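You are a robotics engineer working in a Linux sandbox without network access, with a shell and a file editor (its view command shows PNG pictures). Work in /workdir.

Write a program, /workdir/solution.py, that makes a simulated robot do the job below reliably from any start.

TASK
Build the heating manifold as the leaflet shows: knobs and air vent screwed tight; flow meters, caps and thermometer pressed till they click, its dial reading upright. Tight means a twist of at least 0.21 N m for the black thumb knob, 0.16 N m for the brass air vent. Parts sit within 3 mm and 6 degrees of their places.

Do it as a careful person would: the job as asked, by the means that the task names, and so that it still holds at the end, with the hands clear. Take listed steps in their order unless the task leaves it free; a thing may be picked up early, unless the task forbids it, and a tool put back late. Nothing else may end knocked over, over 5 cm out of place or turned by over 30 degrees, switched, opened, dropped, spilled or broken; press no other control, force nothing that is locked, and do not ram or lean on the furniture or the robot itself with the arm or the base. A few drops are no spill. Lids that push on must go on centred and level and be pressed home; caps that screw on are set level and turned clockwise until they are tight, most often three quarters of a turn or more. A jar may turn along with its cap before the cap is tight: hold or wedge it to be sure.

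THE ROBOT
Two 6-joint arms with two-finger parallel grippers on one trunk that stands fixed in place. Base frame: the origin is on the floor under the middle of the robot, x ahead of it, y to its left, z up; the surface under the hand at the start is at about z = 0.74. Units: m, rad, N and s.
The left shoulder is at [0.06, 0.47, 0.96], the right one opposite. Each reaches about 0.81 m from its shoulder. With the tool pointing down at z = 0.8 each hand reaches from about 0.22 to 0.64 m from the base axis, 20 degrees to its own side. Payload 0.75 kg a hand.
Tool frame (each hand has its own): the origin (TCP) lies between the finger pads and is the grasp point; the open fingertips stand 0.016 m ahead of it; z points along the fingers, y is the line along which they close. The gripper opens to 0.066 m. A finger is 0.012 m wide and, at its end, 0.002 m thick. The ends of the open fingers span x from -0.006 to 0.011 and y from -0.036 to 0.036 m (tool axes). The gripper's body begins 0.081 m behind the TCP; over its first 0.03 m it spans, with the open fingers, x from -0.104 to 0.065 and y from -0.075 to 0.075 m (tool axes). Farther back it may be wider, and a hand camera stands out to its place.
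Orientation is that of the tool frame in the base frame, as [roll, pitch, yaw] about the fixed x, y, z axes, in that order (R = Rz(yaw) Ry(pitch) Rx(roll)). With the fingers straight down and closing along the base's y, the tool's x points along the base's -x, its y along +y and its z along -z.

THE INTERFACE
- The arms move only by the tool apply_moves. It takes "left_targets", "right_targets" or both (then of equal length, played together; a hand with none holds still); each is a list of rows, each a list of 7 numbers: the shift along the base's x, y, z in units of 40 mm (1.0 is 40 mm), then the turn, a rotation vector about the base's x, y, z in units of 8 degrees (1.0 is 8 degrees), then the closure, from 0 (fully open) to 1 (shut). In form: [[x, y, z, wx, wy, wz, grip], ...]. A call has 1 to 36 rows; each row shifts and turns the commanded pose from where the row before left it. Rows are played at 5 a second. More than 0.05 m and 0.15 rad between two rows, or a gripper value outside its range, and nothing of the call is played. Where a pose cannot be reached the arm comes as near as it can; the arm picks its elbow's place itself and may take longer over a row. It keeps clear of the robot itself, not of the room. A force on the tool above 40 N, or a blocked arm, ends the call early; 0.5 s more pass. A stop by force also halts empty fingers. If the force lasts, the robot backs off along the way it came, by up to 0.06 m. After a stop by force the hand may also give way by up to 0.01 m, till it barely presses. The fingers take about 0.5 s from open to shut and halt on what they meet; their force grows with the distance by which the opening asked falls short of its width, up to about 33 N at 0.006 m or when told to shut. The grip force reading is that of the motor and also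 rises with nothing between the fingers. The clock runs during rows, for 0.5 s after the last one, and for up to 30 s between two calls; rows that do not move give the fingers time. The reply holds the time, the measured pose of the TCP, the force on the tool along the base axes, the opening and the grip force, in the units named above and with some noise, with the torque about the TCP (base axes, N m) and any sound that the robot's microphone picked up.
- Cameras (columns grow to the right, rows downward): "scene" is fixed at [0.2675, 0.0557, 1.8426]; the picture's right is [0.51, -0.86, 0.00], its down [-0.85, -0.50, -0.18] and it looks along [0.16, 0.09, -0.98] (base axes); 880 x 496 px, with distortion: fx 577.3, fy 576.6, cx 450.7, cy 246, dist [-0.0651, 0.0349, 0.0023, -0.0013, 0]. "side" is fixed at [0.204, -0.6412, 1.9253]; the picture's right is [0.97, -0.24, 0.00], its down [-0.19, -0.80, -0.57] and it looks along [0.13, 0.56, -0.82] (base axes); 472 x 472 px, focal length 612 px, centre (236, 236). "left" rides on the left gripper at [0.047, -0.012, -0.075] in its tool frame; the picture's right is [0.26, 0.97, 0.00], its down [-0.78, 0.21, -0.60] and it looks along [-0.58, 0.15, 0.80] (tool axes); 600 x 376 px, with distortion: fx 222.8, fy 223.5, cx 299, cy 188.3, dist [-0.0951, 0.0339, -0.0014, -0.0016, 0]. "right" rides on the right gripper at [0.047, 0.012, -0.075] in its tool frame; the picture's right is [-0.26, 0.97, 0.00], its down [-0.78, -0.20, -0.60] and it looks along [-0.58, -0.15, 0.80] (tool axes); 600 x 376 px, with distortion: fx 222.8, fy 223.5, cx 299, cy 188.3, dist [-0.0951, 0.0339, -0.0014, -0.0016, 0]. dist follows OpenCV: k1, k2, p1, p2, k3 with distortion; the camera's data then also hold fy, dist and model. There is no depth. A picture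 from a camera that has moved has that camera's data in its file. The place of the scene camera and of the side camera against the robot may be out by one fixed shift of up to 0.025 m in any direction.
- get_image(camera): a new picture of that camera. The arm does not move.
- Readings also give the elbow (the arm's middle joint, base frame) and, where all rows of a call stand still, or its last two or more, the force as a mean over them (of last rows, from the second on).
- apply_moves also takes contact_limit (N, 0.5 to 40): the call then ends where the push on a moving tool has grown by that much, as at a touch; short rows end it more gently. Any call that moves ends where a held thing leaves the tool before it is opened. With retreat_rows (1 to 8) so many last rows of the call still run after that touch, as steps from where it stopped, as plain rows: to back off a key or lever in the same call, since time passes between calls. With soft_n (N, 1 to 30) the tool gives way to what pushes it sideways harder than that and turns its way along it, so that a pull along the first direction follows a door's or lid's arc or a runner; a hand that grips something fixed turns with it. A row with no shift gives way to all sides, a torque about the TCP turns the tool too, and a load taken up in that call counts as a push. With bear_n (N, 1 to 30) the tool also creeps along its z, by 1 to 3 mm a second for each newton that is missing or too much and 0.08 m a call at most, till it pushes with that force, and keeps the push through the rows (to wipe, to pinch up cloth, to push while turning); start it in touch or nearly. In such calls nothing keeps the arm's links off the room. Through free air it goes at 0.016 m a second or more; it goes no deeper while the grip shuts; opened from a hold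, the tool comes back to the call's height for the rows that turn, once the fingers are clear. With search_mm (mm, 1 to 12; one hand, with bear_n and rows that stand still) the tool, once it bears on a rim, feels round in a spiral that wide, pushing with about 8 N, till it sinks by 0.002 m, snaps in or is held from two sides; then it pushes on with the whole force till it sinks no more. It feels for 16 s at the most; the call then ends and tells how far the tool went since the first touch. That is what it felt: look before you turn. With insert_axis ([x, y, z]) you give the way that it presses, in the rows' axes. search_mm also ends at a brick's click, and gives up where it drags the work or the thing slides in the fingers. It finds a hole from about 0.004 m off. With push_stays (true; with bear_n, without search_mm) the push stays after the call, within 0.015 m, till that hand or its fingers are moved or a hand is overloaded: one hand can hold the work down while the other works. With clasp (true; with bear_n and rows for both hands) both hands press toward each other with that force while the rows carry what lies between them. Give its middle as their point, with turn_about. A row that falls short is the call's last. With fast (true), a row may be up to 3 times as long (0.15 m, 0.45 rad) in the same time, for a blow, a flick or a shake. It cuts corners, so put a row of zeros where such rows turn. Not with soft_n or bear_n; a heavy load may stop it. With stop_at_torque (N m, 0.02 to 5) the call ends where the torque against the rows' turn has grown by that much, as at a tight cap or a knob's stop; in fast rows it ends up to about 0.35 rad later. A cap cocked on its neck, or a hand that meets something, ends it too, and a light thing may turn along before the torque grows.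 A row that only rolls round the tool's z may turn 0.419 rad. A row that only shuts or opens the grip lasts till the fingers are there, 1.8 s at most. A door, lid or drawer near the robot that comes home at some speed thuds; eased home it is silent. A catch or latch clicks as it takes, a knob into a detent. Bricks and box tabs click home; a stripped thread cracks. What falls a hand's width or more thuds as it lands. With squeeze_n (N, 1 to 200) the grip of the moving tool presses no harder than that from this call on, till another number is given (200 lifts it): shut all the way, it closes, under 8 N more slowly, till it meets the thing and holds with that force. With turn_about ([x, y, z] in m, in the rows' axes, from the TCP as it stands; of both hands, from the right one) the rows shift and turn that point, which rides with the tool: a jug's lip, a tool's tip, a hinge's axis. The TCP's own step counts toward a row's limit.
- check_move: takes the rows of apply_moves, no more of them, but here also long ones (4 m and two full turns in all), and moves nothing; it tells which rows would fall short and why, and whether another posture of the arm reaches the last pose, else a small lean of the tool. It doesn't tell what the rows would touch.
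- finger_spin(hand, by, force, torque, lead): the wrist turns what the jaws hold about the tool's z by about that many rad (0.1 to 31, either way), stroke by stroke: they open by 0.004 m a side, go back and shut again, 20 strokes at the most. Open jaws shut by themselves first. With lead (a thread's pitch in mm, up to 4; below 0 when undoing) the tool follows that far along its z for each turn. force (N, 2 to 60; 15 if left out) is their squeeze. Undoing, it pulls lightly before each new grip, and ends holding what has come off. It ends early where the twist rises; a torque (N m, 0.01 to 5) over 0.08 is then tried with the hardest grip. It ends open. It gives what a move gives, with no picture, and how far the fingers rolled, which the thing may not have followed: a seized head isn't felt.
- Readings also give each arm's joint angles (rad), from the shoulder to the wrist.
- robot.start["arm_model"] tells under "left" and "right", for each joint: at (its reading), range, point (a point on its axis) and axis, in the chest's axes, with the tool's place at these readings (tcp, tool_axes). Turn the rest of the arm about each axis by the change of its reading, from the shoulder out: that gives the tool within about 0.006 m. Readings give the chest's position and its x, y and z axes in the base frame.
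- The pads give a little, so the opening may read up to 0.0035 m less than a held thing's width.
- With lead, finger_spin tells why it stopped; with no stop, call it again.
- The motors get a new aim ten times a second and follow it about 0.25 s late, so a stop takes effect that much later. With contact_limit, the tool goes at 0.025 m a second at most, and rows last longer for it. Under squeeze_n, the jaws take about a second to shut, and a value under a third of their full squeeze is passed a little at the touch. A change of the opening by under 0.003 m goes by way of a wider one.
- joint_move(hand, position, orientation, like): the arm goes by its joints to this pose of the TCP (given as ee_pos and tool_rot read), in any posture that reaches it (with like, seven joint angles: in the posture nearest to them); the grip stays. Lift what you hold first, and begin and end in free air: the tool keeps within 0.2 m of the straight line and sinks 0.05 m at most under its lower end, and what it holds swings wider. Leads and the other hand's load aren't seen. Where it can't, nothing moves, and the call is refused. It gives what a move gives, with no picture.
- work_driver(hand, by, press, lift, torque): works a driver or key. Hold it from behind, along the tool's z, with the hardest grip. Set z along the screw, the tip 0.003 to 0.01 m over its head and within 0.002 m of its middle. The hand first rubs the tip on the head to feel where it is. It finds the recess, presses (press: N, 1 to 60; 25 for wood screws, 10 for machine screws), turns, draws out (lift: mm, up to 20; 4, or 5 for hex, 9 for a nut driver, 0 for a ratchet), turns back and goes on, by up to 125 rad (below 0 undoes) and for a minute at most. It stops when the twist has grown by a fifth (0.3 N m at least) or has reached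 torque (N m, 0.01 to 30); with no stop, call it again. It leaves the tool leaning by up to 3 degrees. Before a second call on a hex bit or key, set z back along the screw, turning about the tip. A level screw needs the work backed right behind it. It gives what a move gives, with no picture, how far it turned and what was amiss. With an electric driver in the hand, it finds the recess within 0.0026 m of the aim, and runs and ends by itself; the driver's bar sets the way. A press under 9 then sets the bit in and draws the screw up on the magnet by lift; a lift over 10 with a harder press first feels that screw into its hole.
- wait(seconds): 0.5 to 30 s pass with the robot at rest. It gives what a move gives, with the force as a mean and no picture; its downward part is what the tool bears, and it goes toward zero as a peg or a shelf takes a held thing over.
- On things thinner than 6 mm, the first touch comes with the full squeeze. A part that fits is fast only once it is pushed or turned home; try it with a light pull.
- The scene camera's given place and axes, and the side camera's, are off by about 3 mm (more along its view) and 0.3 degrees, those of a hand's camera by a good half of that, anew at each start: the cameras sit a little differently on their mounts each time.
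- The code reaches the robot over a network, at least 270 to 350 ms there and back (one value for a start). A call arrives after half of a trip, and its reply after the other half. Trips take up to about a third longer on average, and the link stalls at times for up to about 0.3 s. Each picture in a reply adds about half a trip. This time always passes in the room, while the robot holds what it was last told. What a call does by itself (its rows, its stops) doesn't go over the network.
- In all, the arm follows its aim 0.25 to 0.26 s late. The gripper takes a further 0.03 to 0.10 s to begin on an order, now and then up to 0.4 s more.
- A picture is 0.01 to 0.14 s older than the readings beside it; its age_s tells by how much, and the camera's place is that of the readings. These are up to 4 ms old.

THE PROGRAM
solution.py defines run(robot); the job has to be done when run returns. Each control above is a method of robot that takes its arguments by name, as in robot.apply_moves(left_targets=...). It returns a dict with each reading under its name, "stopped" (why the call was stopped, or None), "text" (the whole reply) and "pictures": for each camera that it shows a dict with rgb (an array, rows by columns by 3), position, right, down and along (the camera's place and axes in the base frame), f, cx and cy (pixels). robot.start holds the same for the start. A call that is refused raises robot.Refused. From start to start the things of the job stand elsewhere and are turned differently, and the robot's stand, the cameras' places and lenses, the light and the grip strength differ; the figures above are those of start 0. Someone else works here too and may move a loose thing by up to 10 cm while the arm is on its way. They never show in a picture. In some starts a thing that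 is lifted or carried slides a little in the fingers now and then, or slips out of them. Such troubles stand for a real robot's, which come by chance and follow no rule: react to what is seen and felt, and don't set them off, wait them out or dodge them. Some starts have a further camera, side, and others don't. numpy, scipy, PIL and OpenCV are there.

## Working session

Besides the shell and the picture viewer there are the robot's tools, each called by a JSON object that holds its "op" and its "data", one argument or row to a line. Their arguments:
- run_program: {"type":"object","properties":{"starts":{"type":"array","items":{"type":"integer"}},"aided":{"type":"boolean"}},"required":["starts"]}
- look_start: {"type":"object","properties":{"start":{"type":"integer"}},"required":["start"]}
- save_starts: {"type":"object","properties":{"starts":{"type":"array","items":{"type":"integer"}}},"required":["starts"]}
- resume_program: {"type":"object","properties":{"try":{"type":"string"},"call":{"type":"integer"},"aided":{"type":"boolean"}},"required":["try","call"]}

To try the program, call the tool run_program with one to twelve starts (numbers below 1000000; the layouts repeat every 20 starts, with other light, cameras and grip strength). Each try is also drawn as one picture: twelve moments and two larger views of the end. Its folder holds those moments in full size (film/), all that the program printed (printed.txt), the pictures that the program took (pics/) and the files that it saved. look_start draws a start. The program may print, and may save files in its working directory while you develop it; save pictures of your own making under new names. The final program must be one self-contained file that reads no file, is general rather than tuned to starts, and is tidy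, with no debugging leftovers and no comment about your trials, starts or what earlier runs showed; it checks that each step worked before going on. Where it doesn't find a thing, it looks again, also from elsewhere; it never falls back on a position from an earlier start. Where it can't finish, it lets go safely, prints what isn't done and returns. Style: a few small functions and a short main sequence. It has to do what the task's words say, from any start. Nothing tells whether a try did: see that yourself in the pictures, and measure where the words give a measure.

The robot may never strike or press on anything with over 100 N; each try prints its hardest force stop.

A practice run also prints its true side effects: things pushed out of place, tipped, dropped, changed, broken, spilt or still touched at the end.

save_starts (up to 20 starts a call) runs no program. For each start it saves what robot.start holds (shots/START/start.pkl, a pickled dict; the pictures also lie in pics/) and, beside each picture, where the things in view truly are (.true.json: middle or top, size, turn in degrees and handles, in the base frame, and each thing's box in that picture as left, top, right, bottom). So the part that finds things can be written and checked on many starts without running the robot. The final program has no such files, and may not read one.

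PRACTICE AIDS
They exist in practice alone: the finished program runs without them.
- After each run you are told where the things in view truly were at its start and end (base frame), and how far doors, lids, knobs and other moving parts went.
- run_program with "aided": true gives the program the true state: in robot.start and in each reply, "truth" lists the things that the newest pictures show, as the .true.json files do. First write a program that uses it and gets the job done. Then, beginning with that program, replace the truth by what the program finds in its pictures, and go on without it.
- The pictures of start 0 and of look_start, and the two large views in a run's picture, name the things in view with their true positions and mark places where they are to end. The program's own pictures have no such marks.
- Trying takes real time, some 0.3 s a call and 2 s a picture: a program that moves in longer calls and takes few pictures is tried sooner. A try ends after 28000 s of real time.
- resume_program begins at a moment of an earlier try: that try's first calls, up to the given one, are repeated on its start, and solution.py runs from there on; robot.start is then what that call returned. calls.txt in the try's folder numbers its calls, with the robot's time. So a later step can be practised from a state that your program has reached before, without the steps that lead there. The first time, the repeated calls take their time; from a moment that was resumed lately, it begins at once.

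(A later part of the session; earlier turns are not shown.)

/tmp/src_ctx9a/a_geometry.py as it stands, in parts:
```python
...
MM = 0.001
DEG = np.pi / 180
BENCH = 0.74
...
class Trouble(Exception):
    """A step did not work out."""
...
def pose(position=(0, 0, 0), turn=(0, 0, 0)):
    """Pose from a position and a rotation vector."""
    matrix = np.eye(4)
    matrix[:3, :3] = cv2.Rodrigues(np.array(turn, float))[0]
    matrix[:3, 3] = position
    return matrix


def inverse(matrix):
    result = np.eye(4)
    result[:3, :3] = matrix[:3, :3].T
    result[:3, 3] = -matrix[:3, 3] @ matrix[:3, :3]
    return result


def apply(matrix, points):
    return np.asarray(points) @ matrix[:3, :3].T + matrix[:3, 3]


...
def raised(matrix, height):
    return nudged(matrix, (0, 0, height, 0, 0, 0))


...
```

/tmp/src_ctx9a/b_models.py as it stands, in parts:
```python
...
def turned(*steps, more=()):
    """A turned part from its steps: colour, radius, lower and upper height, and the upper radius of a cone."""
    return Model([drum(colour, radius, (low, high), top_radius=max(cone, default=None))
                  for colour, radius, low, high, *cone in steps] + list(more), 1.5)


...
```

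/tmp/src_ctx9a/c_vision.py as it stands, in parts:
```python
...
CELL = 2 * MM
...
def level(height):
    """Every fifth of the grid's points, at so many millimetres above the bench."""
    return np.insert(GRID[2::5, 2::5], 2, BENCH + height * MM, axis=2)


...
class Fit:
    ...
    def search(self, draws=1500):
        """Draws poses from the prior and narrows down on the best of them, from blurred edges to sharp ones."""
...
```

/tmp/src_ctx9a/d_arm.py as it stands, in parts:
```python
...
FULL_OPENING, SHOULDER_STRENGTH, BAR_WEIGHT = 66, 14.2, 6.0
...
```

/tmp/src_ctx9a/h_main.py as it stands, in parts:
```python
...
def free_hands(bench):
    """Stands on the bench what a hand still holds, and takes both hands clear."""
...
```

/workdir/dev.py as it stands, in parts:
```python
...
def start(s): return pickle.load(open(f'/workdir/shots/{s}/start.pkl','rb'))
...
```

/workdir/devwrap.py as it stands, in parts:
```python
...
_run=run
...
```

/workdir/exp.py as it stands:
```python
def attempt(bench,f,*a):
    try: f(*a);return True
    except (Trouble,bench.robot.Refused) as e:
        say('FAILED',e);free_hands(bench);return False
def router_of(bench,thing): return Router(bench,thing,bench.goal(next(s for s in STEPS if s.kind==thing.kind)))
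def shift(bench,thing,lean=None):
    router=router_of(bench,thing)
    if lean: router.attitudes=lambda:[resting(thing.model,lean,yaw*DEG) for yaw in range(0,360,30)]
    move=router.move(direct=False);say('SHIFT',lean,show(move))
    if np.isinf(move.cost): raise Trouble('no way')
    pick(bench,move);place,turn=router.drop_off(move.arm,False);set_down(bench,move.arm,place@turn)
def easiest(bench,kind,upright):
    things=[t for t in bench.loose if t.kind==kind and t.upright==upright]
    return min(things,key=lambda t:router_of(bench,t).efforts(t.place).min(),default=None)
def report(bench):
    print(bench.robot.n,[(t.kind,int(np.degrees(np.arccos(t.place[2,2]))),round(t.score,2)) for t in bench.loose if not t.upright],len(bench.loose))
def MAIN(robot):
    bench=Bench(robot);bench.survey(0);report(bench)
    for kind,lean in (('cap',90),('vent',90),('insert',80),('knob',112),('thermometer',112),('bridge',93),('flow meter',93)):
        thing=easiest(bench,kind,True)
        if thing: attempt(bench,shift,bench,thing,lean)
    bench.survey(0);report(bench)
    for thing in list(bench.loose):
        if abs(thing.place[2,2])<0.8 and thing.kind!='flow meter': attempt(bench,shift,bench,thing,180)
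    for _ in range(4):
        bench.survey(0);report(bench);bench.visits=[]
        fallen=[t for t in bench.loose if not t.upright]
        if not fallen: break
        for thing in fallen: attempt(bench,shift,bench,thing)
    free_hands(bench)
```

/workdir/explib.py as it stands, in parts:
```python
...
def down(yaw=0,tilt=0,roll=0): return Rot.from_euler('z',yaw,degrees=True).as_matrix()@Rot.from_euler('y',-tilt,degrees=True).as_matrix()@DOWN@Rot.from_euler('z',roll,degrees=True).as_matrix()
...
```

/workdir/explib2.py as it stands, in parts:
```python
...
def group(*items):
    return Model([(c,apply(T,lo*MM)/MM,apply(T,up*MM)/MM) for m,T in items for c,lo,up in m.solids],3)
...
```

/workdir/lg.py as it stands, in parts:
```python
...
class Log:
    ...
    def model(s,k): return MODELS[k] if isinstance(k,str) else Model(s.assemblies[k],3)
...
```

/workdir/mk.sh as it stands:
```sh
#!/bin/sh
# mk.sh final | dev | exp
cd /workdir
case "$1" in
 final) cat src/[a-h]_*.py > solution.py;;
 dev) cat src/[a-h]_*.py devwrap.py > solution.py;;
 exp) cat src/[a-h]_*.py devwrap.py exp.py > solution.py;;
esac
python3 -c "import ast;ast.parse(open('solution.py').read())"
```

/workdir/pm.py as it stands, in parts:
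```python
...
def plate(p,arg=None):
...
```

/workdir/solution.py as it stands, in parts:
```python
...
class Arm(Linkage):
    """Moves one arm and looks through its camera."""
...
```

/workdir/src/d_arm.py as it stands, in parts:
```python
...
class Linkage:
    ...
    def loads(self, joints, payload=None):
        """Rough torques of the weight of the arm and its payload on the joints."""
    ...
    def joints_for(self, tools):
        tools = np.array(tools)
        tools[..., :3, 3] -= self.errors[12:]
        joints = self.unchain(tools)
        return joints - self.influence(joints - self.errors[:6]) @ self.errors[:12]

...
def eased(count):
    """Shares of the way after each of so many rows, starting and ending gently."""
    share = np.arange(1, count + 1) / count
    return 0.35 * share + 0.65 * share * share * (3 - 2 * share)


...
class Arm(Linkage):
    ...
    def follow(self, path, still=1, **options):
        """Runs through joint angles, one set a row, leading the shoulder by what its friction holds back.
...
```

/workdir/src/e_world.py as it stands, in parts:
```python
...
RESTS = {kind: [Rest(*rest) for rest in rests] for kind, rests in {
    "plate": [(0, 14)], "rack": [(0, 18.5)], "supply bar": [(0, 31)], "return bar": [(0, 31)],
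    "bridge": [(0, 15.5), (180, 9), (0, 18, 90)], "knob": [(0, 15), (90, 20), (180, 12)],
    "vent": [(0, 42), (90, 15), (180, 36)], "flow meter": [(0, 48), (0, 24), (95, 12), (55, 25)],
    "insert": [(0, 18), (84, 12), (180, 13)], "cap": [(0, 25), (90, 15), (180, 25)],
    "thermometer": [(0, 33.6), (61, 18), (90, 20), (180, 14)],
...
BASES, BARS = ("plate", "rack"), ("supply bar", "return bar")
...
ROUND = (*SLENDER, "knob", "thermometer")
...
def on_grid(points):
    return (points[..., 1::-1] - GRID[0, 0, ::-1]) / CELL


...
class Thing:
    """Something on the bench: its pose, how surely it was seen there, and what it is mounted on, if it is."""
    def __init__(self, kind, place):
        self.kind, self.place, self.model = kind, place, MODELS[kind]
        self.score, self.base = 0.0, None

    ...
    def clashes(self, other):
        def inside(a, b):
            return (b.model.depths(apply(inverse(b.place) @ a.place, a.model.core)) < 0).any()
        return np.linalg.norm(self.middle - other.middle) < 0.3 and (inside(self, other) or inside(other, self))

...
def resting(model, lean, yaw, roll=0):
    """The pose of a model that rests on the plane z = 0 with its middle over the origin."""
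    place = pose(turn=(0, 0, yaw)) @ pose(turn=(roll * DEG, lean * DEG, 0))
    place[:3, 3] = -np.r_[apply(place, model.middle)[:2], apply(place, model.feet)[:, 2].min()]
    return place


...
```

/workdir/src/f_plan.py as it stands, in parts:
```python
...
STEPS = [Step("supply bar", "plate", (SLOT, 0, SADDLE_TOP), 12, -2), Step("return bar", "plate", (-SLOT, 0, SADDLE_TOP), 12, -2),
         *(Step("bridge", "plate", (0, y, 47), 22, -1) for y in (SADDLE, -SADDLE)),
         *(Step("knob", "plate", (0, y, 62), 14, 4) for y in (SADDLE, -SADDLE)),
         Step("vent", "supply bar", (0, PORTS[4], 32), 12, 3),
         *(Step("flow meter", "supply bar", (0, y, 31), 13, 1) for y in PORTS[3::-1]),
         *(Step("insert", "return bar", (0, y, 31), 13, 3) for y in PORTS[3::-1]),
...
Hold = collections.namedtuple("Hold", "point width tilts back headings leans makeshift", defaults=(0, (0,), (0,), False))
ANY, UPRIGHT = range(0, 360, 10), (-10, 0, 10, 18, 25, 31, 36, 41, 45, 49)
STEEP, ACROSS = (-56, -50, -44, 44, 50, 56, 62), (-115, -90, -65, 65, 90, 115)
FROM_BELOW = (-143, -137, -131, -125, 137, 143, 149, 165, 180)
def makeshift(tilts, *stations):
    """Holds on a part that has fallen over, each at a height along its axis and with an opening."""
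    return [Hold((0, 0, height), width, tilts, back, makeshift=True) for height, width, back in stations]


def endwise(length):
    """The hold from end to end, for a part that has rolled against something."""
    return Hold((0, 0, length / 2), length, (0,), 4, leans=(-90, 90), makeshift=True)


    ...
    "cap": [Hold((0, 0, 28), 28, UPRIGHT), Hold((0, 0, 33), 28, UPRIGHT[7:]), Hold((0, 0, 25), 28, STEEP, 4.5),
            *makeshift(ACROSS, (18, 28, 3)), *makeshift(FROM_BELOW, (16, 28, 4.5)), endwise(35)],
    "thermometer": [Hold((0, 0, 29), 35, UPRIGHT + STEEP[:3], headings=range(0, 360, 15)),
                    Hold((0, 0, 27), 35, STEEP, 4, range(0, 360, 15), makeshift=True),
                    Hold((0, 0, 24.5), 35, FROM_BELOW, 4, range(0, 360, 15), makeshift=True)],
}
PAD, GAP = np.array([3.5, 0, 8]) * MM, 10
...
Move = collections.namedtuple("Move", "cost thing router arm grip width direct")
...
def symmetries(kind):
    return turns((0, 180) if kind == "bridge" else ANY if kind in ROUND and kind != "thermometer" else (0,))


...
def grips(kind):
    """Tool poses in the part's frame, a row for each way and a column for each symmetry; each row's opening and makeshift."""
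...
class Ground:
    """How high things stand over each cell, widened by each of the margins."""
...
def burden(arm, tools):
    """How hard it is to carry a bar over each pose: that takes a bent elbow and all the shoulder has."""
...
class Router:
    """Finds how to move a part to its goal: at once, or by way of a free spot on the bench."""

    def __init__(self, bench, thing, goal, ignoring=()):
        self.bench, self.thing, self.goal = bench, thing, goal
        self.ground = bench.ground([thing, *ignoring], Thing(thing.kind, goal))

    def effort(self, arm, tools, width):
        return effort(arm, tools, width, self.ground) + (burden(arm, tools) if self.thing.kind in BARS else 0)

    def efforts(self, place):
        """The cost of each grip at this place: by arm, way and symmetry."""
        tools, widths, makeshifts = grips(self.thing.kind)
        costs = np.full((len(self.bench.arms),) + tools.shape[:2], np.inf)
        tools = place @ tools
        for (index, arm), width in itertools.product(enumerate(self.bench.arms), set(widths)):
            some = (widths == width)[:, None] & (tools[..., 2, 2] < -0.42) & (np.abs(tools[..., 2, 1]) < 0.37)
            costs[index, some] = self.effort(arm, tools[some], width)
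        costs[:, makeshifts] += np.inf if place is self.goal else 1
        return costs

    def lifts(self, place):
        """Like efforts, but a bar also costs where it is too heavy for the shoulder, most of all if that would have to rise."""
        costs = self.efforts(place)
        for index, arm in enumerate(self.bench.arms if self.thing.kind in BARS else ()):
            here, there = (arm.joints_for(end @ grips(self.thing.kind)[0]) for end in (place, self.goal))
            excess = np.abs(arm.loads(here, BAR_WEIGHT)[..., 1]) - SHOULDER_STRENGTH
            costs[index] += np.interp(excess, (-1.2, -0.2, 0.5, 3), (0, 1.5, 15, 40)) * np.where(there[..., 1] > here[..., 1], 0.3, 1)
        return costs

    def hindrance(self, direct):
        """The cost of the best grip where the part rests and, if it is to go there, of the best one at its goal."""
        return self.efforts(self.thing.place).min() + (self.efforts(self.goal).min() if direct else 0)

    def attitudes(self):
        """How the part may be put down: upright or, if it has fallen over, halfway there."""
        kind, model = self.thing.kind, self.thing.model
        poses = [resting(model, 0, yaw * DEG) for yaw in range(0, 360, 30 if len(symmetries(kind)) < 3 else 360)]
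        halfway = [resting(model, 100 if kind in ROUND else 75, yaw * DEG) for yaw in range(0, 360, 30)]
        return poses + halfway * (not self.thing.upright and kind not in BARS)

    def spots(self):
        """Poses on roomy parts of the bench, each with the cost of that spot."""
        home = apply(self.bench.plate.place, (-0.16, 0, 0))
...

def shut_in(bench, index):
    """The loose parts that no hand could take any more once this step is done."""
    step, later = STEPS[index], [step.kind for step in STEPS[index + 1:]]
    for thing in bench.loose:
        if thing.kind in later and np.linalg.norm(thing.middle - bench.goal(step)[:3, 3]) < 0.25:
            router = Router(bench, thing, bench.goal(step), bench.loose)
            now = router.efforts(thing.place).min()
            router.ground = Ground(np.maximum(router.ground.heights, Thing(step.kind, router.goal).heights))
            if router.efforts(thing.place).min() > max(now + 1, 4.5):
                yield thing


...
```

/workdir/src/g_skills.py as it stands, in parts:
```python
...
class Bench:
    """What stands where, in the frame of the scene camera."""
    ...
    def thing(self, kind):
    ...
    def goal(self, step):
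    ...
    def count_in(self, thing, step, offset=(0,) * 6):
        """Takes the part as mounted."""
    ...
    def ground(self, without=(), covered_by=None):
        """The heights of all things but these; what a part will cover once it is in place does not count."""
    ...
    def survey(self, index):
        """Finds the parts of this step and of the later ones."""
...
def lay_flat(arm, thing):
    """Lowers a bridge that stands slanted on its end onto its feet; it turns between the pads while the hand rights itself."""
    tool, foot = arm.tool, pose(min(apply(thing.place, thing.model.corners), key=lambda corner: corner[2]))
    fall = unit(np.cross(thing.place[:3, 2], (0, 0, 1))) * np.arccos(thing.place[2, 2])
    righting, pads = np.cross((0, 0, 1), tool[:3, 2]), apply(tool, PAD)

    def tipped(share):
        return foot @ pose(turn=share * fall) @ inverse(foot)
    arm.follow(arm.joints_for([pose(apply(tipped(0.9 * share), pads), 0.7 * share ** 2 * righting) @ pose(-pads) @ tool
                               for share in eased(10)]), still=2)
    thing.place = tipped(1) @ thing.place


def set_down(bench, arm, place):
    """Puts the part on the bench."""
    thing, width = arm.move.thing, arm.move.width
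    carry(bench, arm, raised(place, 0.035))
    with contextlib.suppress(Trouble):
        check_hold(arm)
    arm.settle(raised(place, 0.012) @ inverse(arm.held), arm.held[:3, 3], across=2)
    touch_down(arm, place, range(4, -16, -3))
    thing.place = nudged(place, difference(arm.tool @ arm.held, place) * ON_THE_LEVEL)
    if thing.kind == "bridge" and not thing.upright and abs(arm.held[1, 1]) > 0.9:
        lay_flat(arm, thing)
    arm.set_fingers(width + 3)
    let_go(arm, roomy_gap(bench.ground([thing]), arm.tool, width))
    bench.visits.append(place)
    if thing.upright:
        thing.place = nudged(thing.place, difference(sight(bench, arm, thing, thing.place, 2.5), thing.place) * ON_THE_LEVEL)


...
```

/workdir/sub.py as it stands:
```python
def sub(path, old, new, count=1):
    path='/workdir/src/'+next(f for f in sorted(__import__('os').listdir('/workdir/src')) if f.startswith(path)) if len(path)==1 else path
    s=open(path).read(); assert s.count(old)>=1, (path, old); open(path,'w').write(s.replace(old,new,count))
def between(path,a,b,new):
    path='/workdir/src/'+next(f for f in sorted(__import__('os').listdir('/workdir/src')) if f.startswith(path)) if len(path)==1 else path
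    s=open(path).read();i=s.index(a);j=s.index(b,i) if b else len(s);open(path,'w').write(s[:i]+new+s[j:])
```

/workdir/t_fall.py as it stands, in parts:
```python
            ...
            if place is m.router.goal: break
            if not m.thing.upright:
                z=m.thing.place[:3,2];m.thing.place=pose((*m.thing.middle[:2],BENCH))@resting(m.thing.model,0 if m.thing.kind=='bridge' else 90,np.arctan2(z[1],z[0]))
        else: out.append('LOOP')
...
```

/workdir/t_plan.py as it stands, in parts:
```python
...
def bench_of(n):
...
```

```bash
cd /workdir && python3 - <<'E'
exec(open('sub.py').read())
sub('f','''    "thermometer": [Hold((0, 0, 29), 35, UPRIGHT + STEEP[:3], headings=range(0, 360, 15)),
                    Hold((0, 0, 27), 35, STEEP, 4, range(0, 360, 15), makeshift=True),
                    Hold((0, 0, 24.5), 35, FROM_BELOW, 4, range(0, 360, 15), makeshift=True)],
''','''    "thermometer": [Hold((0, 0, 29), 35, UPRIGHT, headings=range(0, 360, 15))],
    "fallen thermometer": [*makeshift(UPRIGHT + STEEP + ACROSS, (27, 35, 4)), *makeshift(FROM_BELOW, (24.5, 35, 4), (12, 13, 3))],
''')
sub('f','''ANY if kind in ROUND and kind != "thermometer" else (0,))''','''(0,) if kind in (*BARS, "thermometer") else ANY)''')
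between('f','    def __init__(self, bench, thing, goal, ignoring=()):','def shut_in','''    def __init__(self, bench, thing, goal, ignoring=()):
        self.bench, self.thing, self.goal = bench, thing, goal
        self.kind = "fallen thermometer" if thing.kind == "thermometer" and not thing.upright else thing.kind
        self.ground = bench.ground([thing, *ignoring], Thing(thing.kind, goal))

    def effort(self, arm, tools, width):
        return effort(arm, tools, width, self.ground) + (burden(arm, tools) if self.kind in BARS else 0)

    def efforts(self, place):
        """The cost of each grip at this place: by arm, way and symmetry."""
        tools, widths, makeshifts = grips(self.kind)
        costs = np.full((len(self.bench.arms),) + tools.shape[:2], np.inf)
        tools = place @ tools
        for (index, arm), width in itertools.product(enumerate(self.bench.arms), set(widths)):
            some = (widths == width)[:, None] & (tools[..., 2, 2] < -0.42) & (np.abs(tools[..., 2, 1]) < 0.37)
            costs[index, some] = self.effort(arm, tools[some], width)
        costs[:, makeshifts] += np.inf if place is self.goal else 1
        return costs

    def lifts(self, place):
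        """Like efforts, but a bar also costs where it is too heavy for the shoulder, most of all if that would have to rise."""
        costs = self.efforts(place)
        for index, arm in enumerate(self.bench.arms if self.kind in BARS else ()):
            here, there = (arm.joints_for(end @ grips(self.kind)[0]) for end in (place, self.goal))
            excess = np.abs(arm.loads(here, BAR_WEIGHT)[..., 1]) - SHOULDER_STRENGTH
            costs[index] += np.interp(excess, (-1.2, -0.2, 0.5, 3), (0, 1.5, 15, 40)) * np.where(there[..., 1] > here[..., 1], 0.3, 1)
        return costs

    def hindrance(self, direct):
        """The cost of the best grip where the part rests and, if it is to go there, of the best one at its goal."""
        return self.efforts(self.thing.place).min() + (self.efforts(self.goal).min() if direct and self.thing.upright else 0)

    def attitudes(self):
        """How the part may be put down, and at what cost: upright or, if it has fallen over, halfway there or still upside down."""
        leans = {0: 2}
        if not self.thing.upright and self.kind not in BARS:
            leans[88 if self.kind == "bridge" else 100] = 6
        if self.thing.place[2, 2] < -0.7:
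            leans[180] = 12
        for lean, cost in leans.items():
            for yaw in range(0, 360, 30 if len(symmetries(self.kind)) < 3 or lean % 180 else 360):
                yield resting(self.thing.model, lean, yaw * DEG), cost

    def spots(self):
        """Poses on roomy parts of the bench, each with the cost of that spot."""
        home = apply(self.bench.plate.place, (-0.16, 0, 0))
        room = cv2.distanceTransform(np.uint8((self.ground.heights == 0) & ~self.bench.foreign), cv2.DIST_L2, 5) * CELL
        centres = level(0)[::2, ::2].reshape(-1, 3)
        centres = centres[centres[:, 0] > home[0] - 0.06]
        for attitude, cost in self.attitudes():
            feet = centres[:, None] + apply(attitude, self.thing.model.points[::5])
            column, row = np.moveaxis(np.clip(on_grid(feet), 0, np.array(room.shape[::-1]) - 1).astype(int), -1, 0)
            clearance = room[row, column].min(1)
            ample = 0.02 if self.kind in BARS else 0.085 if self.kind == "bridge" and abs(attitude[2, 2]) < 0.5 else 0.045
            costs = cost + 60 * np.maximum(ample - clearance, 0)
            costs += np.where(clearance > 8 * MM, 3 * np.linalg.norm(centres - home, axis=1), np.inf)
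            for visit in [self.thing.place, *self.bench.visits]:
                alike = np.trace(visit[:3, :3].T @ attitude[:3, :3]) > 2.8 or self.kind in ROUND and abs(visit[2, 2] * attitude[2, 2]) > 0.9
                costs += 3 * alike * (np.linalg.norm(centres - apply(visit, self.thing.model.middle), axis=1) < 0.05)
            for _ in range(8):
                centre = centres[costs.argmin()]
                if np.isfinite(costs.min()):
                    yield pose(centre) @ attitude, costs.min()
                costs[np.linalg.norm(centres - centre, axis=1) < 0.07] = np.inf

    def best(self, arrival, direct, enough=6.5):
        """The cheapest destination, given a function that tells the costs of the ways to arrive at one."""
        costs, place = arrival(self.goal) if direct else np.array([np.inf]), self.goal
        if costs.min() > enough:
            last = self.efforts(self.goal).min(2)
            routes = [(arrival(spot) + cost, spot) for spot, cost in self.spots()]
            for first, spot in sorted(routes, key=lambda route: route[0].min()):
                if first.min() < costs.min():
                    whole = first + min((self.lifts(spot).min(2) + last).min(), 16)
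                    costs, place = (whole, spot) if whole.min() < costs.min() else (costs, place)
        return costs.min(), np.unravel_index(costs.argmin(), costs.shape), place

    def move(self, direct=True):
        """The next move of the part from where it rests."""
        first = self.lifts(self.thing.place)
        if np.isinf(first.min()):
            return Move(np.inf, self.thing, self, None, None, None, direct)
        cost, way, place = self.best(lambda place: first.min(2) + self.efforts(place).min(2), direct)
        tools, widths, _ = grips(self.kind)
        arm, row = way if np.isfinite(cost) else (0, 0)
        return Move(cost, self.thing, self, self.bench.arms[arm], tools[row, first[arm, row].argmin()], widths[row],
                    place is self.goal)

    def drop_off(self, arm, direct):
        """Where to take the part as it sits in the hand, and how turned."""
        choices, grip = symmetries(self.kind), inverse(arm.held)
        cost, way, place = self.best(lambda place: self.effort(arm, place @ choices @ grip, arm.move.width), direct, 12)
        if np.isinf(cost):
            raise Trouble(f"nowhere to put the {self.thing.kind}")
        return place, choices[way]


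''')
sub('g','''    arm.follow(arm.joints_for([pose(apply(tipped(0.9 * share), pads), 0.7 * share ** 2 * righting) @ pose(-pads) @ tool
                               for share in eased(10)]), still=2)
''','''    tools = [pose(apply(tipped(0.9 * share), pads), 0.7 * share ** 2 * righting) @ pose(-pads) @ tool for share in eased(12)]
    arm.follow(arm.joints_for([raised(tool, -5 * MM) for tool in [tool, *tools]]), still=2)
''')
sub('g','''    if thing.kind == "bridge" and not thing.upright and abs(arm.held[1, 1]) > 0.9:''','''    if thing.kind == "bridge" and abs(thing.place[2, 2]) < 0.5 and abs(arm.held[1, 1]) > 0.9:''')
sub('t_fall.py','''            if not m.thing.upright:''','''            if abs(m.thing.place[2,2])<.9:''')
sub('t_fall.py','''0 if m.thing.kind=='bridge' else 90''','''{'bridge':0,'thermometer':61}.get(m.thing.kind,90)''')
sub('t_fall.py',''';out=[]''',''';out=['!']*any(t.clashes(o) for o in b.loose+b.fixed[1:] if o is not t)''')
E
(timeout 570 python3 t_fall.py 120 121 122 123 124 125 > /tmp/o1 2>&1 & timeout 570 python3 t_fall.py 130 131 132 133 134 135 > /tmp/o2 2>&1; wait); cat /tmp/o1 /tmp/o2 | sed 's/TROUBLE //g; s/:c[0-9]*//g'
```

```text
brid180 88 0 | brid0s 88 0 0 | knob180 100 0 | knob90 100 0 | vent90 0 | inse180 100 0 | inse88 no way to ta | cap180 100 0 | cap90 0 0 | ther180 100 0 0 | ther61 100 0 0 | 
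brid180 88 0 | brid0s no way to ta | knob180 100 0 | knob90 0 | vent90 0 | inse180 100 0 | inse88 0 | cap180 100 0 | cap90 0 0 | ther180 100 0 0 | ther61 0 0 | 
brid180 88 0 | brid0s no way to ta | knob180 100 0 | knob90 0 | vent90 0 | inse180 100 0 | inse88 no way to ta | cap180 100 0 | cap90 0 0 | ther180 100 0 0 | ther61 0 0 | 
brid180 88 0 | brid0s no way to ta | knob180 100 0 | knob90 0 | vent90 no way to ta | inse180 100 0 | inse88 0 | cap180 180 100 0 | cap90 100 0 | ther180 100 0 0 | ther61 100 0 0 | 
brid180 88 0 | brid0s 88 0 | knob180 100 0 | knob90 0 | vent90 0 0 | inse180 100 0 | inse88 100 0 | cap180 100 0 | cap90 100 0 | ther180 100 0 0 | ther61 0 0 | 
brid180 88 0 | brid0s 88 0 | knob180 100 0 | knob90 0 | vent90 0 | inse180 100 0 | inse88 100 0 | cap180 100 0 | cap90 0 | ther180 100 0 0 | ther61 0 0 | 
brid180 88 0 | brid0s 88 0 0 | knob180 180 100 0 | knob90 100 0 | vent90 ! 100 0 | inse180 100 0 | inse88 0 | cap180 no way to ta | cap90 no way to ta | ther180 100 0 0 | ther61 0 0 | 
brid180 88 0 | brid0s no way to ta | knob180 100 0 | knob90 100 0 | vent90 0 | inse180 100 0 | inse88 0 | cap180 100 0 | cap90 0 | ther180 ! 100 0 0 | ther61 ! 0 0 | 
brid180 88 0 | brid0s 88 0 | knob180 100 0 | knob90 0 | vent90 ~0 ~0 ~0 ~0 ~0 ~0 ~0 ~0 LOOP | inse180 100 0 | inse88 100 0 | cap180 100 0 | cap90 0 0 | ther180 ! no way to ta | ther61 ! no way to ta | 
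brid180 88 0 | brid0s 88 0 | knob180 100 0 | knob90 0 | vent90 ! 100 0 | inse180 ! no way to ta | inse88 ! no way to ta | cap180 100 0 | cap90 0 | ther180 no way to ta | ther61 no way to ta | 
brid180 88 0 | brid0s 88 0 | knob180 100 0 | knob90 0 | vent90 100 0 | inse180 100 0 | inse88 0 | cap180 100 0 | cap90 0 0 | ther180 100 0 0 | ther61 no way to ta | 
brid180 88 0 | brid0s 88 0 | knob180 100 0 | knob90 0 | vent90 0 | inse180 100 0 | inse88 0 | cap180 100 0 | cap90 0 | ther180 100 0 0 | ther61 no way to ta | 
```

```bash
cd /workdir && python3 - <<'E'
exec(open('sub.py').read())
between('f','    def attitudes(self):','    def spots(self):','''    def attitudes(self):
        """How the part may be put down, and at what cost: upright or, if it has fallen over, halfway there or still as it lies."""
        rests = [(0, 0, 2)]
        if not self.thing.upright and self.kind not in BARS:
            lies = min(RESTS[self.thing.kind], key=lambda rest: abs(resting(self.thing.model, rest.lean, 0, rest.roll)[2, 2] - self.thing.place[2, 2]))
            rests += [(88 if self.kind == "bridge" else 100, 0, 6), (lies.lean, lies.roll, 12)]
        for lean, roll, cost in rests:
            for yaw in range(0, 360, 30 if len(symmetries(self.kind)) < 3 or lean % 180 else 360):
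                yield resting(self.thing.model, lean, yaw * DEG, roll), cost

''')
E
cat > /tmp/a.py <<'E'
import sys;sys.argv=sys.argv[:1]
exec(open('t_plan.py').read().split("if __name__")[0])
R=np.random.default_rng(0)
for n,kind,lean in (('120','insert',88),('122','insert',88),('123','vent',90),('130','cap',180),('130','cap',90),('132','vent',90),('133','thermometer',180),('134','thermometer',61),('135','thermometer',61)):
    b=bench_of(n);last=max(i for i,s in enumerate(STEPS) if s.kind==kind)
    for s in STEPS[:last]:
        t=next(t for t in b.loose if t.kind==s.kind);b.count_in(t,s)
    t=next(t for t in b.loose if t.kind==kind);m=t.middle;o=[]
    for yaw in range(0,360,45):
        t.place=pose((*m[:2],BENCH))@resting(t.model,lean,yaw*DEG);r=Router(b,t,b.goal(STEPS[last]));e=r.efforts(t.place).min()
        r.ground=Ground(np.zeros_like(r.ground.heights));o.append('%.0f/%.0f'%(e,r.efforts(t.place).min()))
    print(n,kind,lean,(m*1000).round(),*o)
E
python3 - < /tmp/a.py
```

```text
120 insert 88 [535. 259. 754.] 2/1 inf/1 2/1 inf/1 3/1 inf/1 9/1 inf/1
122 insert 88 [381. -33. 754.] inf/1 inf/1 5/1 inf/1 1/1 inf/1 5/1 inf/1
123 vent 90 [638. 106. 772.] inf/3 inf/inf inf/4 inf/1 inf/2 inf/inf inf/5 inf/2
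130 cap 180 [581.  -7. 758.] inf/3 inf/3 inf/3 inf/3 inf/3 inf/3 inf/3 inf/3
130 cap 90 [581.  -7. 758.] inf/6 inf/4 inf/10 inf/2 inf/4 inf/2 inf/6 inf/3
132 vent 90 [522. 207. 772.] 9/1 3/1 2/1 9/1 5/1 2/1 2/1 9/1
133 thermometer 180 [627. 134. 755.] inf/2 inf/2 inf/2 inf/2 inf/2 inf/2 inf/2 inf/2
134 thermometer 61 [538. 285. 759.] inf/1 9/1 2/1 7/1 inf/1 9/1 2/1 6/1
135 thermometer 61 [641. 225. 757.] inf/2 5/3 4/4 5/2 inf/2 inf/4 inf/3 10/2
```

```bash
cd /workdir && python3 - <<'E'
exec(open('sub.py').read())
sub('f','*makeshift(FROM_BELOW, (16, 28, 4.5)), endwise(35)','*makeshift(FROM_BELOW, (16, 28, 4.5), (7, 28, 2)), endwise(35)')
s=open('exp.py').read()
s=s.replace("[resting(thing.model,lean,yaw*DEG) for","[(resting(thing.model,lean,yaw*DEG),2) for")
s=s.replace("def shift(bench,thing,lean=None):\n    router=router_of(bench,thing)\n","def shift(bench,thing,lean=None):\n    router=router_of(bench,thing)\n    if lean and thing.kind=='thermometer': router.kind='fallen thermometer'\n")
s=s[:s.index('def MAIN')]+'''def flips(robot):
    global lay_flat
    bench=Bench(robot);bench.survey(0);report(bench);keep=lay_flat;lay_flat=lambda *a:None
    for kind,lean in (('insert',76),('knob',80),('knob',80),('thermometer',80),('bridge',98)):
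        thing=easiest(bench,kind,True)
        if thing: attempt(bench,shift,bench,thing,lean)
    lay_flat=keep
    bench.survey(0);report(bench)
    for thing in list(bench.loose):
        if abs(thing.place[2,2])<0.8 and thing.kind in('insert','knob','thermometer'): attempt(bench,shift,bench,thing,{'insert':168,'knob':160,'thermometer':145}[thing.kind])
    for _ in range(4):
        bench.survey(0);report(bench);bench.visits=[]
        fallen=[t for t in bench.loose if not t.upright]
        if not fallen: break
        for thing in fallen: attempt(bench,shift,bench,thing)
    free_hands(bench)
def MAIN(robot):
    import re
    print(os.getcwd());m=re.search(r'start(\\d+)',os.getcwd())
    return _run(robot) if m and int(m.group(1))<1000 else flips(robot)
'''
open('exp.py','w').write(s)
E
sh mk.sh exp; grep -n "getcwd\|cwd" runs/*/printed.txt | head -3; ls runs/027_start182
```

```text
calls.txt
film
film.png
log.pkl
log.txt
pics
printed.txt
solution.py
```

```bash
cd /workdir && sed -i 's/return _run(robot) if m and int(m.group(1))<1000 else flips(robot)/return flips(robot) if m and int(m.group(1))>=1000 else _run(robot)/' exp.py && sh mk.sh exp && tail -4 solution.py
```

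```text
def MAIN(robot):
    import re
    print(os.getcwd());m=re.search(r'start(\d+)',os.getcwd())
    return flips(robot) if m and int(m.group(1))>=1000 else _run(robot)
```

{"op": "run_program", "data": {
  "starts": [1002,1006,1015,182,183,184,186,192,194,195,196],
  "aided": true
}}

```text
start 1002: the simulator could not run this start; take another

start 1006: the simulator could not run this start; take another

start 1015: the simulator could not run this start; take another

start 182: the simulator could not run this start; take another

start 183: the simulator could not run this start; take another

start 184: the simulator could not run this start; take another

start 186: the simulator could not run this start; take another

start 192: the simulator could not run this start; take another

start 194: the simulator could not run this start; take another

start 195: the simulator could not run this start; take another

start 196: the simulator could not run this start; take another
```

```bash
cd /workdir; free -m; ls -lat runs | head -8; ls runs/028* 2>/dev/null | head -30; ps aux --sort=-rss | head -8 | cut -c1-200; df -h /tmp | tail -1
```

```text
               total        used        free      shared  buff/cache   available
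Mem:            3987         363        3414          13         448        3623
Swap:              0           0           0
total 380
drwxr-xr-x  4 agent agent 4096 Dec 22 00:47 028_start1002
drwxr-xr-x  4 agent agent 4096 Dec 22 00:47 028_start192
drwxr-xr-x 95 agent agent 4096 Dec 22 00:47 .
drwxr-xr-x  4 agent agent 4096 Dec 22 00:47 028_start186
drwxr-xr-x  4 agent agent 4096 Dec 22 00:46 028_start1015
drwxr-xr-x  4 agent agent 4096 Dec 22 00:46 028_start183
drwxr-xr-x  4 agent agent 4096 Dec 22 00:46 028_start182
runs/028_start1002:
log.txt
pics
printed.txt
solution.py

runs/028_start1006:
log.txt
pics
printed.txt
solution.py

runs/028_start1015:
log.txt
pics
printed.txt
solution.py

runs/028_start182:
log.txt
pics
printed.txt
solution.py

runs/028_start183:
log.txt
pics
printed.txt
solution.py

USER       PID %CPU %MEM    VSZ   RSS TTY      STAT START   TIME COMMAND
root         1  0.3  0.3  69020 14344 ?        S<Ll Dec21   1:43 /process_api --firecracker-init --addr 0.0.0.0:2024 --max-ws-buffer-size 32768 --block-local-connections --log-vsock-port 5002 --contro
agent    21252  0.0  0.1   7112  4232 ?        R    00:52   0:00 ps aux --sort=-rss
agent      445  0.0  0.0   6044  3644 ?        Ss   Dec21   0:00 bash /dev/fd/3
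agent    21243  0.0  0.0   6044  3300 ?        S    00:52   0:00 bash /dev/fd/3
agent    21253  0.0  0.0   7696  3272 ?        S    00:52   0:00 head -8
agent    21254  0.0  0.0   7336  3000 ?        R    00:52   0:00 cut -c1-200
/dev/vda        252G  5.0G   77G   7% /
```

```bash
cd /workdir && for d in runs/028_*; do echo $d $(ls $d/pics | wc -l) "$(tail -1 $d/log.txt | cut -c1-80)" "|" $(tail -2 $d/printed.txt | cut -c1-200) $(stat -c %y $d/log.txt | cut -c12-19); done; dmesg 2>/dev/null | tail -5
```

```text
runs/028_start1002 46   53   163   shut L insert 18 ->  w17.4 F[-3  1  3] | /workdir/runs/028_start1002 37 [] 20 00:51:14
runs/028_start1006 72  121   316 set_down L (367.5 504.0 753.6|80.0 0.0 y-93.6) | /workdir/runs/028_start1006 37 [] 20 00:51:12
runs/028_start1015 54   65   206     fit#35 knob 0.80/1.00 [-1.2 0.2 0.1|0.1 0.0 0.0] | /workdir/runs/028_start1015 37 [] 20 00:51:12
runs/028_start182 58   73   204     insert L supply bar@(37, 0, 24) (0.0 0.0 0.0|0.0 0.0 y0.0) | /workdir/runs/028_start182 00:51:12
runs/028_start183 60   77   198       fit#52 return bar 0.57/0.55 [1.7 0.3 0.8|-0.3 -0.6 0.1] | /workdir/runs/028_start183 00:51:13
runs/028_start184 70   94   240       -> (323.4 -259.2 740.1|-0.2 0.3 y-82.7) | /workdir/runs/028_start184 00:51:13
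runs/028_start186 48   52   157   set_down L (604.0 344.0 740.1|0.0 0.0 y100.0) | /workdir/runs/028_start186 00:51:11
runs/028_start192 48   47   162     travel R (485.8 -178.8 817.7|-26.8 33.5 y-51.6) ->  [0.9 -1.8 -12 | /workdir/runs/028_start192 00:51:13
runs/028_start194 100  121   297   fit#77 assembly 0.49/0.75 [0.1 -0.9 1.1|-0.1 -0.1 -0.1] | /workdir/runs/028_start194 Step 2, return bar: the return bar does not sit in its place 00:51:13
runs/028_start195 84  125   286     lower R (344.0 4.0 740.0|0.0 0.0 y0.0) -2 -> 0.7606 [0.5 1.9 0.8| | /workdir/runs/028_start195 00:51:13
runs/028_start196 98  112   299       fit#74 return bar 0.59/0.60 [-0.1 -0.1 0.5|-0.1 -0.7 -0.1] | /workdir/runs/028_start196 Step 1, supply bar: the supply bar is not where it was 00:51:14
```

```bash
cd /workdir && ./ll 028 194 37 121 150 | grep -v "^[0-9]* travel [RL] ([0-9.]* [-0-9.]* 91[78]" | head -90; ./ll 028 196 37 48 150
```

```text
37 travel L (9.3 226.6 1008 y79) -> [-2.2 -0.6 1.3|-0.7 -0.5 -0.2]
37 found 21 of 21, cpu 20
37 rack(444.9 366.4 740|-0.2 0 y0) 0.76
37 supply bar(389.3 121.4 740|0.1 0.1 y-0.1) 0.57
37 return bar(277.6 119.3 739.9|-0.2 0 y-12) 0.55
37 bridge(620.9 -238.9 740.1|-0.1 0.1 y-165.9) 0.86
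37 bridge(316.2 -83.8 740.1|-0.1 -0.2 y-27.2) 0.84
37 cap(640.4 -27.6 740.2|-0.1 0.1 y0) 0.82
37 cap(719.4 -167.3 740.1|-0.1 0 y0) 0.79
37 thermometer(536.9 294.8 742.1|-6.8 -1.1 y-21.7) 0.77
37 cap(425.9 -124.8 740.1|-0.1 0 y0) 0.77
37 cap(518.7 -92.9 740|-0.2 0.1 y0) 0.74
37 knob(359.6 -171.5 740 y0) 0.71
37 vent(640.5 211.3 740|-0.1 0 y0) 0.61
37 insert(629.7 346.2 740.1|0 -0.1 y0) 0.58
37 insert(391.6 482.2 740.1|0 -0.1 y0) 0.55
37 flow meter(379.1 287.8 740.1|-0.1 0.1 y0) 0.53
37 insert(374.1 548.2 740.1|-0.1 0 y0) 0.53
37 knob(284.3 -258.7 740 y0) 0.51
37 flow meter(479.4 285.9 740.1|0.1 0.2 y0) 0.50
37 insert(549.4 524.5 740 y0) 0.48
37 flow meter(265.2 346.1 740|0 0.1 y0) 0.48
37 flow meter(433.3 222.9 740|-0.1 0 y0) 0.45
37 -> cpu24
37 do_step 0
37 next_move 0 -> Move(0.9 supply bar(389.3 121.4 740|0.1 0.1 y-0.1) L tilt25 w21 own)
37 pick Move(0.9 supply bar(389.3 121.4 740|0.1 0.1 y-0.1) L tilt25 w21 own)
37 approach L supply bar(389.3 121.4 740|0.1 0.1 y-0.1) (-0.2 0.1 50.7|21.5 -12.2 y150) 45
38 travel L (389.1 121.7 845.7|21.4 -12.4 y149.9) -> [1.8 0.4 6.1|-0.6 0 0.6]
39 fit#28 supply bar 0.56/0.83 [0.9 -1.8 0.8|-0.2 -1.3 0]
39 fit#29 supply bar 0.48/0.64 [1 -1.7 0.5|-0.2 -1.3 0]
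39 fit#30 supply bar 0.42/0.93 [0.9 -1.8 1.1|-0.4 -1.3 -0.1]
42 fit#31 supply bar 0.48/0.76 [-0.8 -0.5 0.8|-0.4 0.6 -0.2]
42 fit#32 supply bar 0.43/0.61 [-0.7 -0.4 0.5|-0.2 0.5 0]
42 fit#33 supply bar 0.39/0.75 [-0.9 -0.3 0.9|-0.2 0.6 -0.1]
43 settle L (388.6 120 792.4|22 -13 y149.8) -> True [-0.5 -0.6 0.1|-0.3 0.2 -0.3]
43 -> (389.3 119.2 741.6|-0.6 0.7 y-0.3)
44 shut L supply bar 21 -> w21.3 F[-1 2 5]
46 fit#34 supply bar 0.42/0.72 [0.4 0.2 0.2|-0.3 -1 -0.1]
46 fit#35 supply bar 0.42/0.72 [0.6 0.2 0.1|-0.3 -1.5 -0.1]
46 drop_off L True -> (559.9 121 764 y-0.2),
46 mount L supply bar@(37, 0, 24) 
46 insert L supply bar@(37, 0, 24) 
47 travel L (552 126.5 865.9|20.6 -11.7 y150) -> [4.6 6.1 6.7|0.2 -1 0.8]
47 offer L supply bar@(37, 0, 24) 
48 lower L (559.9 121 764 y-0.2) 34 -> 27.42 [-2 1.9 27.4|0.5 0.8 -0.1]w21.3 F[-13 8 -4]
49 fit#36 supply bar 0.41/0.71 [0 0.1 -0.1|0.2 -0.3 0]
49 fit#37 supply bar 0.40/0.71 [-0.1 0.1 -0.1|0.2 -0.3 0]
49 fit#38 assembly 0.55/0.18 [0 0.6 0.7|-0.2 -0.4 0]
50 lower L (559.7 121.6 765|-0.4 0.2 y-0.2) 25 -> 24.86 [1.1 0.1 24.9|0.5 0.2 0]w21.3 F[-7 5 -3]
51 fit#39 supply bar 0.41/0.71 [0.1 0 -0.1|0 -0.2 0]
51 fit#40 supply bar 0.41/0.71 [0.1 0 -0.1|0 -0.2 0]
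51 fit#41 assembly 0.53/0.18 [0 0.6 0.7|-0.3 -0.4 -0.1]
51 -> (559.8 121.7 764.9|-0.4 0.3 y-0.3)
53 settle L (560 121.9 834|20.5 -12.2 y150.2) -> True [-0.3 0.4 1.4|-0.6 -0.2 -0.2]
54 lower L (559.8 121.7 764.9|-0.4 0.3 y-0.3) 14 -> 15.34 [0.5 -0.6 15.3|0.4 0.1 0.1]w21.3 F[ 1 -1 -1]
55 lower L (559.8 121.7 764.9|-0.4 0.3 y-0.3) 5 -> 6.972 [-1.2 0 7|0.7 0.1 -0.1]w21.3 F[-5 3 1]
56 lower L (559.8 121.7 764.9|-0.4 0.3 y-0.3) -2 -> -0.2087 [-0.8 0 -0.2|0.7 0.2 -0.2]w21.3 F[-7 4 4]
58 let_go L 45 -> 
58 check_seat L supply bar(559.9 121 764 y-0.2) supply bar@(37, 0, 24)
59 fit#42 assembly 0.59/0.12 [1 -0.5 0.9|-0.2 -0.4 0]
59 fit#43 supply bar 0.56/0.80 [0.7 0.2 -2.4|0.1 -1.1 0.2]
59 do_step 1
59 next_move 1 -> Move(0.1 return bar(277.6 119.3 739.9|-0.2 0 y-12) L tilt10 w21 own)
59 pick Move(0.1 return bar(277.6 119.3 739.9|-0.2 0 y-12) L tilt10 w21 own)
59 approach L return bar(277.6 119.3 739.9|-0.2 0 y-12) (1.8 -1 50.5|8.6 -5 y150) 45
60 travel L (279 117.9 845.4|7.6 -6.6 y138) -> [-5.1 1.9 -12.5|0.5 0.5 0.3]
61 fit#44 return bar 0.59/0.90 [1.6 -1.5 0.3|-0.7 -0.7 0.1]
61 fit#45 return bar 0.50/0.77 [1.5 -1.4 0.1|-0.6 -0.8 0.1]
61 fit#46 return bar 0.47/0.96 [1.6 -1.6 0.7|-0.8 -0.6 0.1]
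64 fit#47 return bar 0.48/0.75 [-0.5 -0.5 0.9|-0.1 -0.5 -0.1]
64 fit#48 return bar 0.47/0.63 [-0.3 -0.6 0.8|-0.1 -0.7 -0.1]
64 fit#49 return bar 0.41/0.68 [0 -0.6 0.5|0 -0.8 0.2]
65 settle L (279 116.6 791.6|8.8 -7.4 y137.9) -> True [0.5 0.5 -0.7|0.5 -0.6 0]
65 -> (278.7 117.3 741|-1.4 0.7 y-12)
66 shut L return bar 21 -> w21.1 F[0 0 5]
68 fit#50 return bar 0.44/0.73 [-0.2 0 0|-0.1 -0.6 0.2]
68 fit#51 return bar 0.44/0.73 [-0.5 -0.1 0.3|-0.2 -0.4 0]
68 drop_off L True -> (485.9 121.2 764 y-0.2),
68 mount L return bar@(-37, 0, 24) 
68 insert L return bar@(-37, 0, 24) 
69 travel L (480.7 126.3 866.9|7.8 -5.6 y149.8) -> [1.8 6.1 7.1|0 -0.8 0.4]
69 offer L return bar@(-37, 0, 24) 
70 lower L (485.9 121.2 764 y-0.2) 34 -> 28.09 [-3 3.1 28.1|0.1 0.8 0.1]w21.1 F[-8 7 -4]
71 fit#52 return bar 0.43/0.73 [-0.6 -0.2 0.4|-0.2 0.3 -0.2]
71 fit#53 return bar 0.43/0.73 [-0.8 -0.3 0.5|-0.2 0.4 -0.3]
71 fit#54 assembly 0.55/0.41 [0.8 0.4 0.6|-0.2 -0.4 0]
72 lower L (486.5 121.8 764.3|-0.4 0.2 y-0.2) 25 -> 25.08 [-0.5 0.4 25.1|-0.2 0.6 -0.3]w21.1 F[-9 7 -3]
73 fit#55 return bar 0.44/0.73 [-0.1 0 0|0 0 -0.1]
73 fit#56 return bar 0.44/0.73 [-0.1 0.1 0|0 0 -0.1]
37 travel L (9.3 226.6 1008 y79) -> [-1.2 0.3 -0.5|-0.3 -0.3 -0.1]
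37 found 21 of 21, cpu 21
37 rack(405.5 306 740.2|-0.3 -0.1 y-0.2) 0.83
37 supply bar(351.8 40.5 740|0.2 0 y-1.2) 0.61
37 return bar(261.3 78.7 740.1|-0.3 0.2 y2.6) 0.57
37 bridge(373.4 -281.8 740.2|-0.1 0.1 y-167.2) 0.83
37 bridge(275.4 -145 740.1 y-176) 0.76
37 thermometer(557.2 237.2 740.3|-0.1 0.3 y1.1) 0.81
37 knob(366.5 -150.1 740 y0) 0.76
37 knob(694.5 -194.9 740 y0) 0.75
37 cap(427.2 -158.3 740.1 y0) 0.73
37 cap(507.9 -260.9 740.1|-0.1 0 y0) 0.72
37 cap(335.3 -214.6 740.2 y0) 0.71
37 cap(604.5 -176.4 740|-0.1 0.1 y0) 0.71
37 flow meter(276.7 479.5 740.1|0 -0.1 y0) 0.63
37 flow meter(328.5 471.8 740.1|0 -0.1 y0) 0.62
37 flow meter(576.8 363.8 749.2|72 17.6 y-166.7) 0.61
37 flow meter(423 466.3 740.1|0 -0.1 y0) 0.59
37 insert(341.9 208.9 740.1 y0) 0.59
37 insert(399.9 406.7 740.1|0 -0.1 y0) 0.56
37 vent(511.3 440.5 740.2 y0) 0.56
37 insert(559.4 311.8 749.8|85.6 0.4 y-0.1) 0.54
37 insert(211.7 260 740 y0) 0.54
37 -> cpu25
37 do_step 0
37 next_move 0 -> Move(0.7 supply bar(351.8 40.5 740|0.2 0 y-1.2) L tilt25 w21 own)
37 pick Move(0.7 supply bar(351.8 40.5 740|0.2 0 y-1.2) L tilt25 w21 own)
37 approach L supply bar(351.8 40.5 740|0.2 0 y-1.2) (-0.2 0.1 50.7|21.5 -12.2 y150) 45
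38 travel L (351.8 40.6 845.8|21 -12.7 y148.9) -> [3.3 -2 9.3|-0.8 -0.6 0.2]
39 fit#28 supply bar 0.11/0.92 [8 2 1.4|0.4 0.4 -1.5]
39 fit#29 supply bar 0.10/0.75 [8.9 -1 1.9|0.1 0.1 -0.6]
39 fit#30 supply bar 0.14/0.90 [1 -11.2 1.6|0.6 0.1 0]
39 TROUBLE in approach : the supply bar is not where it was
39 free_hands 
40 travel L (9.3 226.6 1008 y79) -> [-2.9 2.5 -8.2|0.6 -0.6 -0.5]
40 survey 0
42 travel R (380.8 -49 918.6|9.6 11.4 y-130) -> [2.6 1.2 8.6|1 -0.8 -0.1]
43 fit#31 assembly 0.57/0.80 [-0.7 0 0.3|0 0.1 0]
44 travel R (440.1 -88.7 918.6|1.3 14.9 y-95) -> [1.1 -0.9 1.7|-0.5 -0.8 0]
45 fit#32 assembly 0.58/1.00 [-0.2 -0.4 -0.3|0 0.1 0]
46 travel R (570.6 -150 918.7|20 0 y180) -> [0.9 -3.6 3.9|1.8 -0.4 -0.4]
47 fit#33 assembly 0.00/0.00 [0 0 0|0 0 0]
48 travel R (450 -349.4 918.7|0 20 y-90) -> [-1 -0.1 -9.6|-1.6 -2 0.3]
```

```bash
cd /workdir && ./ll 028 194 73 100 150 | head -50; ls runs/028_start194/pics | sed -n 60,100p | tr '\n' ' '
```

```text
73 fit#55 return bar 0.44/0.73 [-0.1 0 0|0 0 -0.1]
73 fit#56 return bar 0.44/0.73 [-0.1 0.1 0|0 0 -0.1]
73 fit#57 assembly 0.55/0.40 [0.7 0.7 0.7|-0.3 -0.4 0]
73 -> (486.4 122 764.4|-0.4 0.3 y-0.2)
79 settle L (488.9 121.1 833.9|8.5 -5.7 y150) -> False [1.2 -0.1 3|0.1 -1 0.2]
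80 lower L (486.4 122 764.4|-0.4 0.3 y-0.2) 14 -> 15.72 [1.2 1.1 15.7|0.1 0.4 0.3]w21.1 F[ 0 1 -2]
81 lower L (486.4 122 764.4|-0.4 0.3 y-0.2) 5 -> 8.383 [0.4 -0.6 8.4|-0.6 0.1 0.9]w21.2 F[1 0 1]
82 lower L (486.4 122 764.4|-0.4 0.3 y-0.2) -2 -> 6.381 [0.7 -2 6.4|-1 0.1 0.5]w21.2 F[-11 9 9]
84 let_go L 45 -> 
84 check_seat L return bar(485.9 121.2 764 y-0.2) return bar@(-37, 0, 24)
85 fit#58 assembly 0.56/0.59 [1.8 -0.1 0.9|-0.3 -0.6 0.1]
85 fit#59 return bar 0.56/0.83 [2.3 -2.6 5|-2.4 -3.4 1.2]
87 fit#60 assembly 0.57/0.62 [2 0 0.8|-0.3 -0.7 0]
87 fit#61 return bar 0.58/0.87 [2.3 -2.7 4.8|-2.4 -3.1 1.2]
89 fit#62 assembly 0.56/0.65 [2.1 0 0.6|-0.2 -0.5 0.1]
89 fit#63 return bar 0.60/0.87 [2.3 -2.7 4.7|-2.5 -3.2 1.1]
90 TROUBLE in check_seat : the return bar does not sit in its place
90 free_hands 
91 travel L (9.3 226.6 1008 y79) -> [-1.2 2.4 -14.6|1 -0.7 -0.3]
91 survey 1
93 travel R (380.8 -49 918.6|9.6 11.4 y-130) -> [3.5 1.5 9.1|0.5 -0.6 -0.1]
94 fit#64 assembly 0.53/0.87 [-1 0.7 0|0 -0.1 0.1]
95 travel R (440.1 -88.7 918.6|1.3 14.9 y-95) -> [-1 -1.2 0.9|-0.6 -0.9 0.1]
96 fit#65 assembly 0.55/0.96 [-0.7 0.6 -0.4|0 -0.1 0.1]
97 travel R (570.6 -150 918.7|20 0 y180) -> [2.1 -0.2 3.1|2.1 -0.5 -0.2]
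98 fit#66 assembly 0.66/0.03 [0.1 0.5 0.5|0.1 -0.1 0.1]
99 travel R (450 -349.4 918.7|0 20 y-90) -> [-1.3 -1.4 -10.4|-1.1 -1.9 -0.3]
100 fit#67 assembly 0.48/1.00 [-2.1 0.9 -1.1|-0.1 0 0.2]
088_left.png 092_left.json 092_left.png 094_left.json 094_left.png 107_left.json 107_left.png 110_left.json 110_left.png 112_left.json 112_left.png 115_scene.json 115_scene.png 117_right.json 117_right.png 119_right.json 119_right.png 122_right.json 122_right.png 124_right.json 124_right.png 126_right.json 126_right.png 129_right.json 129_right.png 131_right.json 131_right.png 135_left.json 135_left.png 137_left.json 137_left.png 139_left.json 139_left.png 142_left.json 142_left.png 144_left.json 144_left.png 146_left.json 146_left.png 148_left.json 148_left.png 
```

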